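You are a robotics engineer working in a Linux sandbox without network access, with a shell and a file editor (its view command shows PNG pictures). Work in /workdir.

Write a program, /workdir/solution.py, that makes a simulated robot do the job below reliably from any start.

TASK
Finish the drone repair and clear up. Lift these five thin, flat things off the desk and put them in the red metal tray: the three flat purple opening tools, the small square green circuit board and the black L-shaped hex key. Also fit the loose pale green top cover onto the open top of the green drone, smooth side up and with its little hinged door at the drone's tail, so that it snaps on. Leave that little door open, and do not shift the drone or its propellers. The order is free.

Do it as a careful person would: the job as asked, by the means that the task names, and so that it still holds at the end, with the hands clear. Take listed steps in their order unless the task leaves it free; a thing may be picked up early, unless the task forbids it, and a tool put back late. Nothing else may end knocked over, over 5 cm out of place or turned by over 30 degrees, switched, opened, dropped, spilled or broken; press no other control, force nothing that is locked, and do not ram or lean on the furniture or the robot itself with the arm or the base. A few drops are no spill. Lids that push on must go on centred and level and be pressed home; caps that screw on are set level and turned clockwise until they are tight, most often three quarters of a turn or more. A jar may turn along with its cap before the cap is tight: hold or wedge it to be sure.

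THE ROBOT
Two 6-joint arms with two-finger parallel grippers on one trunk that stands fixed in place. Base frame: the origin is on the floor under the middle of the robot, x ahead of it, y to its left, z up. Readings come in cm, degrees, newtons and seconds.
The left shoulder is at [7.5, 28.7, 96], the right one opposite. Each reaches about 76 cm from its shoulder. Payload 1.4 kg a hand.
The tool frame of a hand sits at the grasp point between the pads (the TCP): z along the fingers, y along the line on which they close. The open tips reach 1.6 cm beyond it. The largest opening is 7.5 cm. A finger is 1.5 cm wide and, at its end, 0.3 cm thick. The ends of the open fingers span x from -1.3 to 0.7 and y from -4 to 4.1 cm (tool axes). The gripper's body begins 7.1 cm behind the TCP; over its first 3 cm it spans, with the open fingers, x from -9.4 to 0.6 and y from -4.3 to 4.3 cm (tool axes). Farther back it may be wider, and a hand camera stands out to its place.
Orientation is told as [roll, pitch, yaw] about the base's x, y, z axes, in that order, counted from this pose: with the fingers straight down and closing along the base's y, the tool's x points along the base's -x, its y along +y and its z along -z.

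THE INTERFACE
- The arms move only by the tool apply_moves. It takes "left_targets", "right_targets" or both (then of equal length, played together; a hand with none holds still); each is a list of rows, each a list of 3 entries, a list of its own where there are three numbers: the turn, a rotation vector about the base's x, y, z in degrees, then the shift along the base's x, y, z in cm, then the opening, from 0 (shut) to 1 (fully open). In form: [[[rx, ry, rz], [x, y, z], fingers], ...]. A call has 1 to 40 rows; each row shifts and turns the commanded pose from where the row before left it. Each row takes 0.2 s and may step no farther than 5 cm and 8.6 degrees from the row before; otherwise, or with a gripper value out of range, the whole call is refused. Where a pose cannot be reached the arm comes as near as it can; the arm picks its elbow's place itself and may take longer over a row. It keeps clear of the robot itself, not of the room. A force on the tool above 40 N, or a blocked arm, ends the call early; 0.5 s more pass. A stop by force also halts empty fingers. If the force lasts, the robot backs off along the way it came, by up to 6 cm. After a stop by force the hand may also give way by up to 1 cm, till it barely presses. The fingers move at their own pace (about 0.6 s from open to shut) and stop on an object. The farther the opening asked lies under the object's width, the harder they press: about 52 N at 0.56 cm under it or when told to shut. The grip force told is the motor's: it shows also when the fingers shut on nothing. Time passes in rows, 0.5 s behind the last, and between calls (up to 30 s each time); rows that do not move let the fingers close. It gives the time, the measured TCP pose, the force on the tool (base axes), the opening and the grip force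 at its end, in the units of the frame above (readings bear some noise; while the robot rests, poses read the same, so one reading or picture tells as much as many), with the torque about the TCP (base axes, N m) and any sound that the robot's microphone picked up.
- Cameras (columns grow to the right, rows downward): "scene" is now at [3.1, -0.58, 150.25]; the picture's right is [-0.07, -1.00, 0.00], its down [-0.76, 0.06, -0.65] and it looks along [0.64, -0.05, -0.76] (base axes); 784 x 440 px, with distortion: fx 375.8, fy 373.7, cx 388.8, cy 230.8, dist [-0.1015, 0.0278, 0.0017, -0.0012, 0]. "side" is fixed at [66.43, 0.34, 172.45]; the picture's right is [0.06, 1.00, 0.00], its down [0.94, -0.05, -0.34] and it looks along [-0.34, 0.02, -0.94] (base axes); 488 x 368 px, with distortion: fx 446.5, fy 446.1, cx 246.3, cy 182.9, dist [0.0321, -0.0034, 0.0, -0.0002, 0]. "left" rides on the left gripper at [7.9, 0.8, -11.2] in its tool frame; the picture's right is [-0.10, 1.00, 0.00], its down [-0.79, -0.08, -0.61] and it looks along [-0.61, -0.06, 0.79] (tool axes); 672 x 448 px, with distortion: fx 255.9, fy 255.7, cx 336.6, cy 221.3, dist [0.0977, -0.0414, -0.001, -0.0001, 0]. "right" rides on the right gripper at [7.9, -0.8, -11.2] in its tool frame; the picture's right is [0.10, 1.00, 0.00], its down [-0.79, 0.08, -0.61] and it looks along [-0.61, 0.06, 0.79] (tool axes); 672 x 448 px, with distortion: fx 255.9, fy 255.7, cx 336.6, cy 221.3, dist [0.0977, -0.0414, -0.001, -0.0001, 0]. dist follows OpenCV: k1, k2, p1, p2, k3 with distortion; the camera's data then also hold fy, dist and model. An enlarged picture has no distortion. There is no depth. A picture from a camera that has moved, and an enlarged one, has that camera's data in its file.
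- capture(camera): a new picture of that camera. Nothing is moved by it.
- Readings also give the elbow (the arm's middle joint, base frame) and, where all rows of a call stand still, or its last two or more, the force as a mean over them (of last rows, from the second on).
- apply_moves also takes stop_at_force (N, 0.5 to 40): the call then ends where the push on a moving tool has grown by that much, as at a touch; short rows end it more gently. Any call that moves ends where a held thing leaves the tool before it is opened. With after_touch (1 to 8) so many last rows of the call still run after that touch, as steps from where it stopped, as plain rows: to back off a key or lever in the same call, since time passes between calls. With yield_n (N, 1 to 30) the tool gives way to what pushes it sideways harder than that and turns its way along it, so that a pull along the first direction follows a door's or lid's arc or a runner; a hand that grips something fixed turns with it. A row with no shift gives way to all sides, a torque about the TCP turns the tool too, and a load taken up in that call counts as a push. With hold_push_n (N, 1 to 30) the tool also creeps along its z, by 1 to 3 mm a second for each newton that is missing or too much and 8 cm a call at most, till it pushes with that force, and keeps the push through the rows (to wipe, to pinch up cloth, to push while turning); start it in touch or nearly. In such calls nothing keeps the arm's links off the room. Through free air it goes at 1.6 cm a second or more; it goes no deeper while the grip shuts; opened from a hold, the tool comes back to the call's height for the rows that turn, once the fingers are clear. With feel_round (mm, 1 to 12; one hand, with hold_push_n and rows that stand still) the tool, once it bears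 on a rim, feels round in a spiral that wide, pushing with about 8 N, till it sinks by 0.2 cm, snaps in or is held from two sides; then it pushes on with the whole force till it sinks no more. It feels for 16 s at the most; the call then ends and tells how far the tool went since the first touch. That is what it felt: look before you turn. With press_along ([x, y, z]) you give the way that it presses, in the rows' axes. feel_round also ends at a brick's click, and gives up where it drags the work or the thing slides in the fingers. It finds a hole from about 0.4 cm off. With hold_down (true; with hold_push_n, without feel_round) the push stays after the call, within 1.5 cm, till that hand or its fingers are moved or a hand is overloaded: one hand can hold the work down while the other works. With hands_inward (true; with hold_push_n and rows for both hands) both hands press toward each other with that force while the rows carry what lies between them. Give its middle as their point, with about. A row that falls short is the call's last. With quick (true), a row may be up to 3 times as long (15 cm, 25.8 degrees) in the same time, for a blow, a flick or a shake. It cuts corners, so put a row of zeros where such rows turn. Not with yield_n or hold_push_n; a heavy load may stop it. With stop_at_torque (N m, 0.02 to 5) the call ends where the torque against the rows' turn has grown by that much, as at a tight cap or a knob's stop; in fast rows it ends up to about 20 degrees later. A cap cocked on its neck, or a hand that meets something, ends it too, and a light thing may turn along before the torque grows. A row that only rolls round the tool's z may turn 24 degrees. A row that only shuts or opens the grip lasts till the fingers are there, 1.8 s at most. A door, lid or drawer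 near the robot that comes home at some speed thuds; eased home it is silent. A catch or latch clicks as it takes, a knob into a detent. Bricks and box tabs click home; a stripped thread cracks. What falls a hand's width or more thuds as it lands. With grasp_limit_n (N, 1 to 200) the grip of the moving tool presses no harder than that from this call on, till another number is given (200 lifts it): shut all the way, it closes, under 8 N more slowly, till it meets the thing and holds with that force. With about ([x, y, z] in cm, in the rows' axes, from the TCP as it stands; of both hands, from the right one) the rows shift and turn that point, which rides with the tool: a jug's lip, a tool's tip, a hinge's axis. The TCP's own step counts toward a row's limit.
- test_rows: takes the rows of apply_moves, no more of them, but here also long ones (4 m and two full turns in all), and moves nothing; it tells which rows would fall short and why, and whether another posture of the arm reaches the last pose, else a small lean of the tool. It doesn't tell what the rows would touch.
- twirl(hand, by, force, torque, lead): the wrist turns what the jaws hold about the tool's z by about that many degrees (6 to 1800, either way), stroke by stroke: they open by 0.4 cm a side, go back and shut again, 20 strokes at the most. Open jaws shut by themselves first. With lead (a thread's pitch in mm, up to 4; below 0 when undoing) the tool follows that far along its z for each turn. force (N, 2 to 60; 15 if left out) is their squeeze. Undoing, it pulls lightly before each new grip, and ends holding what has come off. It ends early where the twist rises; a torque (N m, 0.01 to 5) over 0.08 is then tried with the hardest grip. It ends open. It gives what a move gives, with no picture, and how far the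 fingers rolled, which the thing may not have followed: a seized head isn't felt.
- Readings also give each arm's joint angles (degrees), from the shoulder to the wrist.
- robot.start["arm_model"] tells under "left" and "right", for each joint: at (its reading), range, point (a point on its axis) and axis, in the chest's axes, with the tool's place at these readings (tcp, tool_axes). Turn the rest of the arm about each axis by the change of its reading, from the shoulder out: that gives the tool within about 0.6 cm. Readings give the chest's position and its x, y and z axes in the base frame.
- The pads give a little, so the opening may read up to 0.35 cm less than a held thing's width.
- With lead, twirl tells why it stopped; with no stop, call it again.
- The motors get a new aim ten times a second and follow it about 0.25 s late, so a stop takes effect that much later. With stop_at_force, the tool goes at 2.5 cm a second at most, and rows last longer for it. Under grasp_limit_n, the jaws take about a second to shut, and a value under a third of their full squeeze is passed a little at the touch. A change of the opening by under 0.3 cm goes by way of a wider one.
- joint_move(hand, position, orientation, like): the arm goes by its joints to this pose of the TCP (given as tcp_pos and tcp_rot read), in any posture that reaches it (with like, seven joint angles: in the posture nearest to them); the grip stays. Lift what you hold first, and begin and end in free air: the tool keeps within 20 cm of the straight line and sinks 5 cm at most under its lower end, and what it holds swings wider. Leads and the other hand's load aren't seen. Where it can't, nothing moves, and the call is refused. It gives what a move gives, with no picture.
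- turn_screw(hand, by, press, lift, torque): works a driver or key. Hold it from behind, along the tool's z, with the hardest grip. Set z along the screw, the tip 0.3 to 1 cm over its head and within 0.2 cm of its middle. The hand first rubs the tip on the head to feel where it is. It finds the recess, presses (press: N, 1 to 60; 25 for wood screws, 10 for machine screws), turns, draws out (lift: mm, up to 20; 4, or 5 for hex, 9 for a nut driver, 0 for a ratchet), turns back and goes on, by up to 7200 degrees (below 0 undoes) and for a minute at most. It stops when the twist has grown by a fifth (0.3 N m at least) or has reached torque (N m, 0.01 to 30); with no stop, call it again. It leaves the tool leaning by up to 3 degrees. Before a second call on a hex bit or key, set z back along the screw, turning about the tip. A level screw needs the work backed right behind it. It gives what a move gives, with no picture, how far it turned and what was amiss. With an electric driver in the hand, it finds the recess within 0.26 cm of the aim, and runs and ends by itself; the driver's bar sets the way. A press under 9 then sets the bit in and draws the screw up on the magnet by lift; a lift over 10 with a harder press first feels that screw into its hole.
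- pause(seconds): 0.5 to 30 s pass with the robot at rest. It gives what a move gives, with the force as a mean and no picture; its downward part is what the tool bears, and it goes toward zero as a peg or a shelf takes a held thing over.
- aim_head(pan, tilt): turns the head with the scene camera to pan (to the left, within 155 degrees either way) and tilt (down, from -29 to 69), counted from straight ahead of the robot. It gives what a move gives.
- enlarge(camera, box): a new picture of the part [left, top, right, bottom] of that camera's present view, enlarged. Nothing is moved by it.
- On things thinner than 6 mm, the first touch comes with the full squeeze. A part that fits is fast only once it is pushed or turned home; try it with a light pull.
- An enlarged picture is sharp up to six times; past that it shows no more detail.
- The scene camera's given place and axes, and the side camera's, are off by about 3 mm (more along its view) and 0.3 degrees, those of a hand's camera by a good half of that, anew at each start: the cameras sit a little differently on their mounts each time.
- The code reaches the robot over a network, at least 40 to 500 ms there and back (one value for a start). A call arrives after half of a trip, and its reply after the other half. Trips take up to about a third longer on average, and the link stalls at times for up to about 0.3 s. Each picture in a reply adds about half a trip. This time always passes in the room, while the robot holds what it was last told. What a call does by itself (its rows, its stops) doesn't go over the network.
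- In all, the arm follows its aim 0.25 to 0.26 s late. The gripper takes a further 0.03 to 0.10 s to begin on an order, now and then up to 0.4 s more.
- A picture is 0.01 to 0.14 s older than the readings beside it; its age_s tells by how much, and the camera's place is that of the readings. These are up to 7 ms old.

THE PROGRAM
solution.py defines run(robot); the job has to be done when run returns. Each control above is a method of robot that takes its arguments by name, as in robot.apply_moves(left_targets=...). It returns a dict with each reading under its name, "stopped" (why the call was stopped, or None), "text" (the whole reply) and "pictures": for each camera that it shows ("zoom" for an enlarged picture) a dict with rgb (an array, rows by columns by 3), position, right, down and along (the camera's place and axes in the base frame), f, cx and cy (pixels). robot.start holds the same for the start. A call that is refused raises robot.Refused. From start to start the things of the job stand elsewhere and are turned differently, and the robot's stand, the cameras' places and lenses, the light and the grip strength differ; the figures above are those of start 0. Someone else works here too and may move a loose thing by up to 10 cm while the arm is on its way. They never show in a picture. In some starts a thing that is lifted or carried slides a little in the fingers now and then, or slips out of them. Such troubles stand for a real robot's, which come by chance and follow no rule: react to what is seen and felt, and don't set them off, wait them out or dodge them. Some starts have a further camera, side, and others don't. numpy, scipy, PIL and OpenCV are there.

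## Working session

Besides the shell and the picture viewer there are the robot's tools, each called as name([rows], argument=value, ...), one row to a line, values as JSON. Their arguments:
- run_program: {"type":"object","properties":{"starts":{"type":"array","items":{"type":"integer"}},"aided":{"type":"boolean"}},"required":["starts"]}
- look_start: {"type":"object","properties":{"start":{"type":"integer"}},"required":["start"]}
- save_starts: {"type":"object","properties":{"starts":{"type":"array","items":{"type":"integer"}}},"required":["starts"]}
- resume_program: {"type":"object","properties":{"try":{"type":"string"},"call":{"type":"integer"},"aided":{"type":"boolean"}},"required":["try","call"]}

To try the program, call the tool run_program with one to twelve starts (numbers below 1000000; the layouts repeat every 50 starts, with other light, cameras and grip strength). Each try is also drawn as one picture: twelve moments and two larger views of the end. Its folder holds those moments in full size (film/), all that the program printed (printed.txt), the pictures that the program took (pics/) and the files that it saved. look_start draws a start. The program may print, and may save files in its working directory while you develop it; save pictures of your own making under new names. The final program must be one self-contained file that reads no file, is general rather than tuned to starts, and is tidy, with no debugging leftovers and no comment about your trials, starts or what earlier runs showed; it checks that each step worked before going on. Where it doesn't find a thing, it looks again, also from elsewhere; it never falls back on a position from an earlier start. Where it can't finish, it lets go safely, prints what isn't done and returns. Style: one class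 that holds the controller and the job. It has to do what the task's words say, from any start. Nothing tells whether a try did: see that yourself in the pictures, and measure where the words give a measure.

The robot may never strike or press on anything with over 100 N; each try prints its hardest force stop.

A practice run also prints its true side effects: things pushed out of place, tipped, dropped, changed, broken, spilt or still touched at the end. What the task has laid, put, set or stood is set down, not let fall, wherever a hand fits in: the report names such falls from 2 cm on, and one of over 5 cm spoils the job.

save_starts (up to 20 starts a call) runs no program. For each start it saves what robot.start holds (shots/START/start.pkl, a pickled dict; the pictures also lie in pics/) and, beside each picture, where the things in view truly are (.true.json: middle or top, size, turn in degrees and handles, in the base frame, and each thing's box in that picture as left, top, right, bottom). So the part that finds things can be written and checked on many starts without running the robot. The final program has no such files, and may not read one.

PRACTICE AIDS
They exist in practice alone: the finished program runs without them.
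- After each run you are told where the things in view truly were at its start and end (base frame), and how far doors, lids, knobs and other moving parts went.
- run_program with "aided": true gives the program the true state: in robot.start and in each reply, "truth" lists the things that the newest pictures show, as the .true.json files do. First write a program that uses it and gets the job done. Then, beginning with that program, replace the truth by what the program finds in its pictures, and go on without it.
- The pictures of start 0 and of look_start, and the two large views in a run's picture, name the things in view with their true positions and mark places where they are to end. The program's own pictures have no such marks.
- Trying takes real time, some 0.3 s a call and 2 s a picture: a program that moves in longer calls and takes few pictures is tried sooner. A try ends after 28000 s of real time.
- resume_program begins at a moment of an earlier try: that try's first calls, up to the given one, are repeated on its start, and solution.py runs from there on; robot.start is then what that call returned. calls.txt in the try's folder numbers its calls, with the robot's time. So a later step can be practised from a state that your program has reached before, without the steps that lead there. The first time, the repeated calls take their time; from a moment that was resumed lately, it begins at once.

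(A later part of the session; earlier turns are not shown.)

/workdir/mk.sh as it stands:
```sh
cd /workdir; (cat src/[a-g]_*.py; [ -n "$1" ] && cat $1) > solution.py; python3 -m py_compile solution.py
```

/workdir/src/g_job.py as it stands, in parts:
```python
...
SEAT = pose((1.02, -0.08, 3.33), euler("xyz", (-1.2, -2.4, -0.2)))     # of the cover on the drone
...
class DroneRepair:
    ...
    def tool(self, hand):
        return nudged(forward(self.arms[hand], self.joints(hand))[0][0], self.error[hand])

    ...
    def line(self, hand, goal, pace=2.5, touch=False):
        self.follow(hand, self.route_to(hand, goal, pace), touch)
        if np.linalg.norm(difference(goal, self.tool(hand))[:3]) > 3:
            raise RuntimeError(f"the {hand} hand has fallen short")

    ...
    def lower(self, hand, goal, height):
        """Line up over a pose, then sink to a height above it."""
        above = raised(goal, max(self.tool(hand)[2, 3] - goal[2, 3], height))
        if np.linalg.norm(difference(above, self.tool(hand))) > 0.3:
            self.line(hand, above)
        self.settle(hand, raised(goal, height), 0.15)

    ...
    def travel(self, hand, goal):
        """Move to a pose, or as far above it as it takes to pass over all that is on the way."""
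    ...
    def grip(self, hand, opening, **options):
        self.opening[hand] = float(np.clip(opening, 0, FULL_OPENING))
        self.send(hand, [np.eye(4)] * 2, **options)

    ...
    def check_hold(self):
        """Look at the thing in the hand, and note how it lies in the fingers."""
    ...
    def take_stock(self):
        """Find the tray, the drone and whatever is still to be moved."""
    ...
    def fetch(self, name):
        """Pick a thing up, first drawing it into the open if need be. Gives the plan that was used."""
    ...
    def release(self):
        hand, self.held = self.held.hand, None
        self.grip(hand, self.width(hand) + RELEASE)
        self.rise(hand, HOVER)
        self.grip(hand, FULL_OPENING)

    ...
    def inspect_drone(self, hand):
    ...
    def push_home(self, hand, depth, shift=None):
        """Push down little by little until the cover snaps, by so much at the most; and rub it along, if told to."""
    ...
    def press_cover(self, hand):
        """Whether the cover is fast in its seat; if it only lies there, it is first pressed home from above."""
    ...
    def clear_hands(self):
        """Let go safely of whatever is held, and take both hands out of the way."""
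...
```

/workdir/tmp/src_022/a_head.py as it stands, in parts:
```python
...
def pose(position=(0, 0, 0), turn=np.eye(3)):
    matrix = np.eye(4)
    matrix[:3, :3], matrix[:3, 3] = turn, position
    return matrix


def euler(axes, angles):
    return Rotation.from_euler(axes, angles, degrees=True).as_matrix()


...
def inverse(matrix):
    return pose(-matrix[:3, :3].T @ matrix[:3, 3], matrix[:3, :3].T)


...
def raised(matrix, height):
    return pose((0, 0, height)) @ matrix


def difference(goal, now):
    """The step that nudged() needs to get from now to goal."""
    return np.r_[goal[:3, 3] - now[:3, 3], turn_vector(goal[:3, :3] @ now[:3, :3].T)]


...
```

```bash
cd /workdir
cat > x14.py <<'E'

ROLL=-4
class Y(X):
    def tr(s,msg,cam='left'):
        T={t['name']:t for t in s.robot.capture(camera=cam)['truth']}
        if 'camera drone' in T: s.D=T['camera drone']
        R=euler('z',s.D['yaw']+90); o=[]
        for n,ref in(('drone top cover',(0.85,0.37,79.0)),('battery door',(-6.17,0.05,79.5))):
            if n in T: o.append(np.round((np.array(T[n]['centre'])-(*s.D['centre'][:2],0))@R-ref,2))
        print(msg,s.snapped,*o,T.get('drone top cover',{}).get('tilt'),s.D['centre'][:2])
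    def fit_cover(s):
        s.inspect_drone("left")
        hand, seat = s.fetch("cover").hand, s.drone @ SEAT @ pose(turn=euler('x',ROLL))
        s.travel(hand, raised(seat @ inverse(s.held.hold), 3))
        for height in (1.3, 0.7):
            s.check_hold(); s.lower(hand, seat @ inverse(s.held.hold), height)
        goal=seat @ inverse(s.held.hold)
        e=lambda: np.round(difference(s.tool(hand),goal)[:3]@s.drone[:3,:3],2)
        s.tr('0.7 %s'%e())
        s.line(hand, raised(goal, 0.3), 0.4, touch=True)
        for i in range(5):
            if not s.snapped: s.push_home(hand,0.2,(goal-s.tool(hand))[:3,3])
        s.tr('pushed %s'%e())
        s.release(); s.tr('released')
        s.press_cover(hand); s.tr('end')
def run(robot):
    s=Y(robot); s.take_stock()
    try: s.fit_cover()
    except RuntimeError as e: print('Setback',e)
    s.clear_hands()
E
cat xdbg.py x14.py > tmp/xx.py; sh mk.sh tmp/xx.py; python3 -c "import solution"
```

```text
(no output)
```

run_program(starts=[17,67,9,19], aided=true)

```text
start 17: the program ran to its end; ended at 150 s after 72 calls; force stops 0; side effects: none; picture: runs/028_start17/film.png
truly, at the start (base frame, cm): hex key middle [39.0, -23.0, 75.2], turned 90.0 degrees; red battery tray top [52.2, -6.9, 75.2], turned 8.0 degrees; wide opening wedge middle [43.7, -16.0, 75.2], turned 90.0 degrees; pry tool middle [55.4, -16.9, 75.2], turned -94.0 degrees; steel case opener middle [41.0, -34.3, 75.2], turned 173.0 degrees; spare motor board middle [49.5, -32.7, 75.1], turned -149.0 degrees; camera drone middle [39.2, 9.5, 77.0], turned -176.0 degrees; front right second propeller blade middle [28.0, 3.4, 80.1], turned to -0.0 degrees (shut 0.0, open 360.0); front right first propeller blade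 middle [31.8, 1.8, 80.1], turned to -0.0 degrees (shut 0.0, open 360.0); front right motor middle [31.0, 4.2, 79.5], turned to 0.0 degrees (shut 0.0, open 360.0); front right drone arm middle [32.4, 4.9, 78.1], turned to 0.0 degrees (shut 0.0, open 100.0); rear right first propeller blade middle [29.5, 14.1, 78.0], turned to 0.0 degrees (shut 0.0, open 360.0); rear right second propeller blade middle [26.0, 16.7, 78.0], turned to -0.0 degrees (shut 0.0, open 360.0); rear right motor middle [29.3, 16.8, 77.4], turned to 0.0 degrees (shut 0.0, open 360.0); rear right drone arm middle [31.5, 15.8, 76.5], turned to 0.0 degrees (shut 0.0, open 100.0); drone camera middle [40.2, 3.1, 77.1], turned to 0.0 degrees (shut 0.0, open -85.0)
truly, at the end (base frame, cm): hex key middle [39.0, -23.0, 75.2], turned 90.0 degrees; red battery tray top [52.2, -6.9, 75.2], turned 8.0 degrees; wide opening wedge middle [43.7, -16.0, 75.2], turned 90.0 degrees; pry tool middle [55.4, -16.9, 75.2], turned -94.0 degrees; steel case opener middle [41.0, -34.3, 75.2], turned 173.0 degrees; spare motor board middle [49.5, -32.7, 75.1], turned -149.0 degrees; camera drone middle [39.4, 9.4, 77.0], turned -176.0 degrees; rear right second propeller blade middle [26.2, 16.7, 78.0], turned to -0.0 degrees (shut 0.0, open 360.0); rear right motor middle [29.5, 16.8, 77.4], turned to 0.0 degrees (shut 0.0, open 360.0); rear right first propeller blade middle [29.7, 14.1, 78.0], turned to 0.0 degrees (shut 0.0, open 360.0); rear right drone arm middle [31.7, 15.7, 76.5], turned to 0.0 degrees (shut 0.0, open 100.0); battery door middle [39.0, 15.6, 79.5], turned to 0.1 degrees (shut 75.0, open 0.0); chipped propeller blade middle [44.7, 19.9, 78.1], turned to 0.0 degrees (shut 0.0, open 360.0); rear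 left first propeller blade middle [45.0, 17.9, 78.0], turned to -0.1 degrees (shut 0.0, open 360.0); screw of the chipped propeller blade middle [47.2, 19.0, 78.2], turned -179.0 degrees
truly, parts that move: front right second propeller blade turns from 0 (shut) to 360 (open) degrees: -0 at the start, -0 to -0 on the way, -0 at the end; front right first propeller blade turns from 0 (shut) to 360 (open) degrees: -0 at the start, -0 to -0 on the way, -0 at the end; front right motor turns from 0 (shut) to 360 (open) degrees: 0 at the start, 0 to 0 on the way, 0 at the end; front right drone arm turns from 0 (shut) to 100 (open) degrees: 0 at the start, 0 to 0 on the way, 0 at the end; rear right first propeller blade turns from 0 (shut) to 360 (open) degrees: 0 at the start, 0 to 0 on the way, 0 at the end; rear right second propeller blade turns from 0 (shut) to 360 (open) degrees: -0 at the start, -0 to -0 on the way, -0 at the end; rear right motor turns from 0 (shut) to 360 (open) degrees: 0 at the start, 0 to 0 on the way, 0 at the end; rear right drone arm turns from 0 (shut) to 100 (open) degrees: 0 at the start, 0 to 0 on the way, 0 at the end
0.7 [-0.02  0.05  0.7 ] False [-0.01  0.17  0.2 ] [0.06 0.08 0.8 ] 6 [39.2, 9.5]
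pushed [0.09 0.17 0.25] True [-0.11  0.18 -0.  ] [-0.04 -0.02 -0.  ] 1 [39.4, 9.4]
released True [-0.11  0.18 -0.  ] [-0.04 -0.02 -0.  ] 0 [39.4, 9.4]
end True [-0.11  0.18 -0.  ] [-0.04 -0.02 -0.  ] 0 [39.4, 9.4]

start 67: the program ran to its end; ended at 125 s after 71 calls; force stops 0; side effects: none; picture: runs/028_start67/film.png
truly, at the start (base frame, cm): hex key middle [39.0, -23.0, 75.2], turned 90.0 degrees; red battery tray top [52.2, -6.9, 75.2], turned 8.0 degrees; wide opening wedge middle [43.7, -16.0, 75.2], turned 90.0 degrees; pry tool middle [55.4, -16.9, 75.2], turned -94.0 degrees; steel case opener middle [41.0, -34.3, 75.2], turned 173.0 degrees; spare motor board middle [49.5, -32.7, 75.1], turned -149.0 degrees; camera drone middle [39.2, 9.5, 77.0], turned -176.0 degrees; front right second propeller blade middle [28.0, 3.4, 80.1], turned to -0.0 degrees (shut 0.0, open 360.0); front right first propeller blade middle [31.8, 1.8, 80.1], turned to -0.0 degrees (shut 0.0, open 360.0); front right motor middle [31.0, 4.2, 79.5], turned to 0.0 degrees (shut 0.0, open 360.0); front right drone arm middle [32.4, 4.9, 78.1], turned to 0.0 degrees (shut 0.0, open 100.0); rear right first propeller blade middle [29.5, 14.1, 78.0], turned to 0.0 degrees (shut 0.0, open 360.0); rear right second propeller blade middle [26.0, 16.7, 78.0], turned to -0.0 degrees (shut 0.0, open 360.0); rear right motor middle [29.3, 16.8, 77.4], turned to 0.0 degrees (shut 0.0, open 360.0); rear right drone arm middle [31.5, 15.8, 76.5], turned to 0.0 degrees (shut 0.0, open 100.0); drone camera middle [40.2, 3.1, 77.1], turned to 0.0 degrees (shut 0.0, open -85.0)
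truly, at the end (base frame, cm): hex key middle [39.0, -23.0, 75.2], turned 90.0 degrees; red battery tray top [52.2, -6.9, 75.2], turned 8.0 degrees; wide opening wedge middle [43.7, -16.0, 75.2], turned 90.0 degrees; pry tool middle [55.4, -16.9, 75.2], turned -94.0 degrees; steel case opener middle [41.0, -34.3, 75.2], turned 173.0 degrees; spare motor board middle [49.5, -32.7, 75.1], turned -149.0 degrees; camera drone middle [39.4, 9.4, 77.0], turned -177.0 degrees; rear right second propeller blade middle [26.3, 16.7, 78.0], turned to 0.2 degrees (shut 0.0, open 360.0); rear right motor middle [29.6, 16.8, 77.4], turned to 0.1 degrees (shut 0.0, open 360.0); rear right first propeller blade middle [29.8, 14.1, 78.0], turned to 0.1 degrees (shut 0.0, open 360.0); rear right drone arm middle [31.8, 15.7, 76.5], turned to 0.0 degrees (shut 0.0, open 100.0); battery door middle [39.1, 15.6, 79.5], turned to 0.1 degrees (shut 75.0, open 0.0); chipped propeller blade middle [44.8, 19.7, 78.1], turned to 0.0 degrees (shut 0.0, open 360.0); rear left first propeller blade middle [45.2, 17.8, 78.0], turned to -0.1 degrees (shut 0.0, open 360.0)
truly, parts that move: front right second propeller blade turns from 0 (shut) to 360 (open) degrees: -0 at the start, -0 to -0 on the way, -0 at the end; front right first propeller blade turns from 0 (shut) to 360 (open) degrees: -0 at the start, -0 to 0.4 on the way, 0.4 at the end; front right motor turns from 0 (shut) to 360 (open) degrees: 0 at the start, 0 to 0.4 on the way, 0.4 at the end; front right drone arm turns from 0 (shut) to 100 (open) degrees: 0 at the start, 0 to 0 on the way, 0 at the end; rear right first propeller blade turns from 0 (shut) to 360 (open) degrees: 0 at the start, 0 to 0.1 on the way, 0.1 at the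 end; rear right second propeller blade turns from 0 (shut) to 360 (open) degrees: -0 at the start, -0 to 0.2 on the way, 0.2 at the end; rear right motor turns from 0 (shut) to 360 (open) degrees: 0 at the start, 0 to 0.1 on the way, 0.1 at the end; rear right drone arm turns from 0 (shut) to 100 (open) degrees: 0 at the start, 0 to 0 on the way, 0 at the end
0.7 [-0.05 -0.01  0.62] False [-0.01  0.17  0.2 ] [0.06 0.08 0.7 ] 7 [39.2, 9.5]
pushed [0.11 0.13 0.24] True [-0.11  0.29 -0.  ] [-0.03  0.07 -0.  ] 3 [39.3, 9.4]
released True [-0.02  0.19 -0.  ] [-0.04 -0.03 -0.  ] 0 [39.4, 9.4]
end True [-0.02  0.19 -0.  ] [-0.04 -0.03 -0.  ] 0 [39.4, 9.4]

start 9: the program ran to its end; ended at 149 s after 85 calls; force stops 0; side effects: none; picture: runs/028_start9/film.png
truly, at the start (base frame, cm): hex key middle [48.1, -25.0, 75.2], turned -176.0 degrees; red battery tray top [55.2, -0.5, 75.2], turned 84.0 degrees; wide opening wedge middle [56.7, -11.6, 75.2], turned 68.0 degrees; pry tool middle [43.5, -16.9, 75.2], turned -91.0 degrees; steel case opener middle [58.0, -21.2, 75.2], turned -62.0 degrees; spare motor board middle [47.3, -38.4, 75.1], turned -80.0 degrees; camera drone middle [50.1, 15.1, 77.0], turned -166.0 degrees; front right second propeller blade middle [40.1, 7.2, 80.1], turned to -0.0 degrees (shut 0.0, open 360.0); front right motor middle [42.9, 8.5, 79.5], turned to 0.0 degrees (shut 0.0, open 360.0); front right first propeller blade middle [44.1, 6.2, 80.1], turned to -0.0 degrees (shut 0.0, open 360.0); rear right second propeller blade middle [35.9, 20.0, 78.0], turned to -0.0 degrees (shut 0.0, open 360.0); rear right first propeller blade middle [39.7, 18.0, 78.0], turned to 0.0 degrees (shut 0.0, open 360.0); front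 right drone arm middle [44.1, 9.4, 78.1], turned to 0.0 degrees (shut 0.0, open 100.0); rear right motor middle [39.1, 20.6, 77.4], turned to 0.0 degrees (shut 0.0, open 360.0); rear right drone arm middle [41.5, 20.0, 76.5], turned to 0.0 degrees (shut 0.0, open 100.0); drone camera middle [52.1, 8.9, 77.1], turned to 0.0 degrees (shut 0.0, open -85.0)
truly, at the end (base frame, cm): hex key middle [48.1, -25.0, 75.2], turned -176.0 degrees; red battery tray top [55.2, -0.5, 75.2], turned 84.0 degrees; wide opening wedge middle [56.7, -11.6, 75.2], turned 68.0 degrees; pry tool middle [43.5, -16.9, 75.2], turned -91.0 degrees; steel case opener middle [58.0, -21.2, 75.2], turned -62.0 degrees; spare motor board middle [47.3, -38.4, 75.1], turned -80.0 degrees; camera drone middle [50.1, 15.0, 77.0], turned -165.0 degrees; rear right second propeller blade middle [35.8, 19.6, 78.0], turned to -1.2 degrees (shut 0.0, open 360.0); rear right first propeller blade middle [39.7, 17.7, 78.0], turned to -0.0 degrees (shut 0.0, open 360.0); rear right drone arm middle [41.4, 19.7, 76.5], turned to 0.0 degrees (shut 0.0, open 100.0); battery door middle [48.6, 21.0, 79.5], turned to 0.1 degrees (shut 75.0, open 0.0); chipped propeller blade middle [53.3, 26.2, 78.1], turned to -0.0 degrees (shut 0.0, open 360.0)
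truly, parts that move: front right second propeller blade turns from 0 (shut) to 360 (open) degrees: -0 at the start, -0 to -0 on the way, -0 at the end; front right motor turns from 0 (shut) to 360 (open) degrees: 0 at the start, -0.1 to 0 on the way, -0.1 at the end; front right first propeller blade turns from 0 (shut) to 360 (open) degrees: -0 at the start, -0 to -0 on the way, -0 at the end; rear right second propeller blade turns from 0 (shut) to 360 (open) degrees: -0 at the start, -1.2 to -0 on the way, -1.2 at the end; rear right first propeller blade turns from 0 (shut) to 360 (open) degrees: 0 at the start, 0 to 0 on the way, -0 at the end; front right drone arm turns from 0 (shut) to 100 (open) degrees: 0 at the start, 0 to 0 on the way, 0 at the end; rear right motor turns from 0 (shut) to 360 (open) degrees: 0 at the start, 0 to 0 on the way, 0 at the end; rear right drone arm turns from 0 (shut) to 100 (open) degrees: 0 at the start, 0 to 0 on the way, 0 at the end
0.7 [-0.01  0.05  0.63] False [0.07 0.02 0.1 ] [ 0.2  -0.01  0.7 ] 6 [50.1, 15.1]
pushed [0.05 0.09 0.26] False [0.08 0.   0.  ] [0.08 0.03 0.2 ] 4 [50.2, 15.0]
released False [-0.02  0.03 -0.1 ] [-0.01  0.05  0.3 ] 3 [50.1, 15.0]
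end True [-0.02  0.03  0.  ] [-0.01  0.05  0.  ] 0 [50.1, 15.0]

start 19: the program ran to its end; ended at 126 s after 70 calls; force stops 0; side effects: none; picture: runs/028_start19/film.png
truly, at the start (base frame, cm): hex key middle [35.9, -27.7, 75.2], turned -4.0 degrees; red battery tray top [44.5, -3.8, 75.2], turned 13.0 degrees; wide opening wedge middle [36.7, -17.2, 75.2], turned 132.0 degrees; pry tool middle [45.8, -19.2, 75.2], turned 13.0 degrees; steel case opener middle [32.6, -35.5, 75.2], turned 38.0 degrees; spare motor board middle [48.4, -27.2, 75.1], turned -90.0 degrees; camera drone middle [45.5, 11.5, 77.0], turned -94.0 degrees; rear right second propeller blade middle [36.4, -0.5, 78.0], turned to -0.1 degrees (shut 0.0, open 360.0); rear right motor middle [36.8, 2.8, 77.4], turned to 0.3 degrees (shut 0.0, open 360.0); rear right first propeller blade middle [39.5, 2.8, 78.0], turned to 4.8 degrees (shut 0.0, open 360.0); rear right drone arm middle [38.2, 4.8, 76.5], turned to 0.0 degrees (shut 0.0, open 100.0); chipped propeller blade middle [35.9, 18.2, 78.1], turned to -0.0 degrees (shut 0.0, open 360.0); rear left first propeller blade middle [37.9, 18.3, 78.0], turned to 0.0 degrees (shut 0.0, open 360.0); red battery tray middle [44.5, -3.8, 76.7], turned 13.0 degrees; front right motor middle [49.5, 2.7, 79.5], turned to 0.0 degrees (shut 0.0, open 360.0); front right second propeller blade middle [49.9, -0.5, 80.1], turned to -0.0 degrees (shut 0.0, open 360.0)
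truly, at the end (base frame, cm): hex key middle [35.9, -27.7, 75.2], turned -4.0 degrees; red battery tray top [44.5, -3.8, 75.2], turned 13.0 degrees; wide opening wedge middle [36.7, -17.2, 75.2], turned 132.0 degrees; pry tool middle [45.8, -19.2, 75.2], turned 13.0 degrees; steel case opener middle [32.6, -35.5, 75.2], turned 38.0 degrees; spare motor board middle [48.4, -27.2, 75.1], turned -90.0 degrees; camera drone middle [46.1, 11.5, 77.0], turned -93.0 degrees; chipped propeller blade middle [36.3, 17.9, 78.1], turned to -0.1 degrees (shut 0.0, open 360.0); rear left first propeller blade middle [38.3, 18.1, 78.0], turned to -0.2 degrees (shut 0.0, open 360.0); rear left drone arm middle [38.8, 18.7, 76.5], turned to 0.0 degrees (shut 0.0, open 100.0); screw of the front left first propeller blade middle [50.6, 20.8, 80.1], turned -96.0 degrees; battery door middle [39.9, 11.8, 79.5], turned to 0.1 degrees (shut 75.0, open 0.0); front left first propeller blade middle [49.1, 18.6, 80.0], turned to -0.2 degrees (shut 0.0, open 360.0); front left motor middle [50.4, 20.4, 79.5], turned to -0.1 degrees (shut 0.0, open 360.0); screw of the front left second propeller blade middle [50.8, 19.9, 80.3], turned -96.0 degrees; front left second propeller blade middle [49.0, 17.7, 80.2], turned to -0.1 degrees (shut 0.0, open 360.0)
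truly, parts that move: rear right second propeller blade turns from 0 (shut) to 360 (open) degrees: -0.1 at the start, -0.1 to -0.1 on the way, -0.1 at the end; rear right motor turns from 0 (shut) to 360 (open) degrees: 0.3 at the start, 0.3 to 0.3 on the way, 0.3 at the end; rear right first propeller blade turns from 0 (shut) to 360 (open) degrees: 4.8 at the start, 4.8 to 4.8 on the way, 4.8 at the end; rear right drone arm turns from 0 (shut) to 100 (open) degrees: 0 at the start, 0 to 0 on the way, 0 at the end; chipped propeller blade turns from 0 (shut) to 360 (open) degrees: -0 at the start, -0.1 to -0 on the way, -0.1 at the end; rear left first propeller blade turns from 0 (shut) to 360 (open) degrees: 0 at the start, -0.2 to 0 on the way, -0.2 at the end; front right motor turns from 0 (shut) to 360 (open) degrees: 0 at the start, 0 to 0 on the way, -0 at the end; front right second propeller blade turns from 0 (shut) to 360 (open) degrees: -0 at the start, -0 to -0 on the way, -0 at the end
0.7 [0.05 0.05 0.86] False [0.23 0.01 0.6 ] [0.34 0.14 0.8 ] 5 [45.5, 11.5]
pushed [ 0.23 -0.15  0.17] False [ 0.04 -0.12  0.1 ] [ 0.06  0.03 -0.  ] 4 [46.0, 11.5]
released False [-0.06 -0.13 -0.  ] [ 0.06 -0.07  0.3 ] 3 [46.0, 11.5]
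end True [-0.07 -0.03 -0.  ] [-0.04 -0.07 -0.  ] 0 [46.1, 11.5]
```

```bash
cd /workdir
for n in 17 67 9 19; do echo == $n; grep -E "hold|spot" runs/028_start$n/log.txt | tail -6 | cut -c10-80; done
```

```text
== 17
spot cover 0.85 [50.20 29.37 74.95 | -0.6 -0.2 -89.0]
spot cover 0.72 [50.19 29.54 75.02 | -0.1 -0.9 -89.0]
hold cover 0.69 [0.22 -0.10 0.27 | -1.2 -3.0 -1.2]
hold cover 0.68 [0.05 -0.04 0.02 | 0.7 -0.5 0.2]
hold cover 0.71 [-0.06 -0.07 -0.04 | -0.8 0.8 -0.4]
hold cover 0.69 [0.07 0.05 0.11 | 0.7 -1.0 -0.1]
== 67
spot cover 0.84 [49.76 29.79 74.90 | -0.6 -0.3 -89.1]
spot cover 0.73 [49.73 29.98 74.99 | 0.2 -0.8 -89.2]
hold cover 0.73 [0.23 -0.08 0.39 | -0.2 -2.9 -0.9]
hold cover 0.75 [0.06 -0.07 0.06 | -0.2 -0.8 -0.9]
hold cover 0.70 [0.02 0.04 0.00 | 0.5 0.1 0.3]
hold cover 0.67 [-0.05 -0.01 0.01 | 0.1 0.0 -0.0]
== 9
spot cover 0.86 [49.30 38.13 74.99 | -0.6 -0.2 -90.2]
spot cover 0.73 [49.29 38.33 75.07 | -0.1 -0.9 -90.2]
hold cover 0.77 [0.14 -0.10 0.09 | -1.0 -4.6 0.5]
hold cover 0.72 [0.01 -0.10 0.04 | -0.2 -0.4 -0.8]
hold cover 0.76 [0.01 0.05 -0.01 | 0.3 -0.1 0.1]
hold cover 0.78 [0.02 -0.04 -0.00 | -0.0 -0.0 -0.3]
== 19
spot cover 0.92 [42.33 25.39 74.95 | -0.7 -0.2 -87.9]
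spot cover 0.68 [42.31 25.51 75.06 | -1.3 -1.5 -88.3]
hold cover 0.72 [-0.46 -0.23 -0.06 | -0.9 -1.9 -2.4]
hold cover 0.69 [0.05 0.01 0.00 | 0.2 0.1 0.0]
hold cover 0.68 [-0.05 0.00 0.00 | -0.2 -0.0 0.0]
hold cover 0.69 [0.02 -0.02 0.05 | 0.3 -0.1 -0.3]
```

```bash
cd /workdir; ls; wc -l src/*; cat mk.sh; cat ed.py
```

```text
__pycache__
base.py
base2.py
dev.py
ed.py
fitm.py
geo.py
kin.py
lst.py
m.py
mk.sh
mont.py
pics
refit.py
runs
shots
sm.py
solution.py
src
start0
sv.py
t1.py
t10.py
t11.py
t12.py
t13.py
t14.py
t15.py
t16.py
t17.py
t18.py
t19.py
t2.py
t20.py
t21.py
t22.py
t23.py
t24.py
t25.py
t26.py
t27.py
t28.py
t29.py
t3.py
t30.py
t31.py
t32.py
t33.py
t34.py
t4.py
t5.py
t6.py
t7.py
t8.py
t9.py
tmp
vis.py
x1.py
x10.py
x11.py
x12.py
x13.py
x14.py
x2.py
x3.py
x4.py
x5.py
x6.py
x7.py
x8.py
x9.py
xbase.py
xdbg.py
zv.py
   83 src/a_head.py
  143 src/b_cam.py
  218 src/c_shapes.py
   89 src/d_things.py
   90 src/e_arm.py
  238 src/f_plan.py
  612 src/g_job.py
 1473 total
cd /workdir; (cat src/[a-g]_*.py; [ -n "$1" ] && cat $1) > solution.py; python3 -m py_compile solution.py
def sub(f,a,b):
    f='/workdir/src/'+[x for x in __import__('os').listdir('/workdir/src') if x.startswith(f+'_')][0]
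    s=open(f).read(); assert s.count(a)==1,(f,a,s.count(a)); open(f,'w').write(s.replace(a,b))
```

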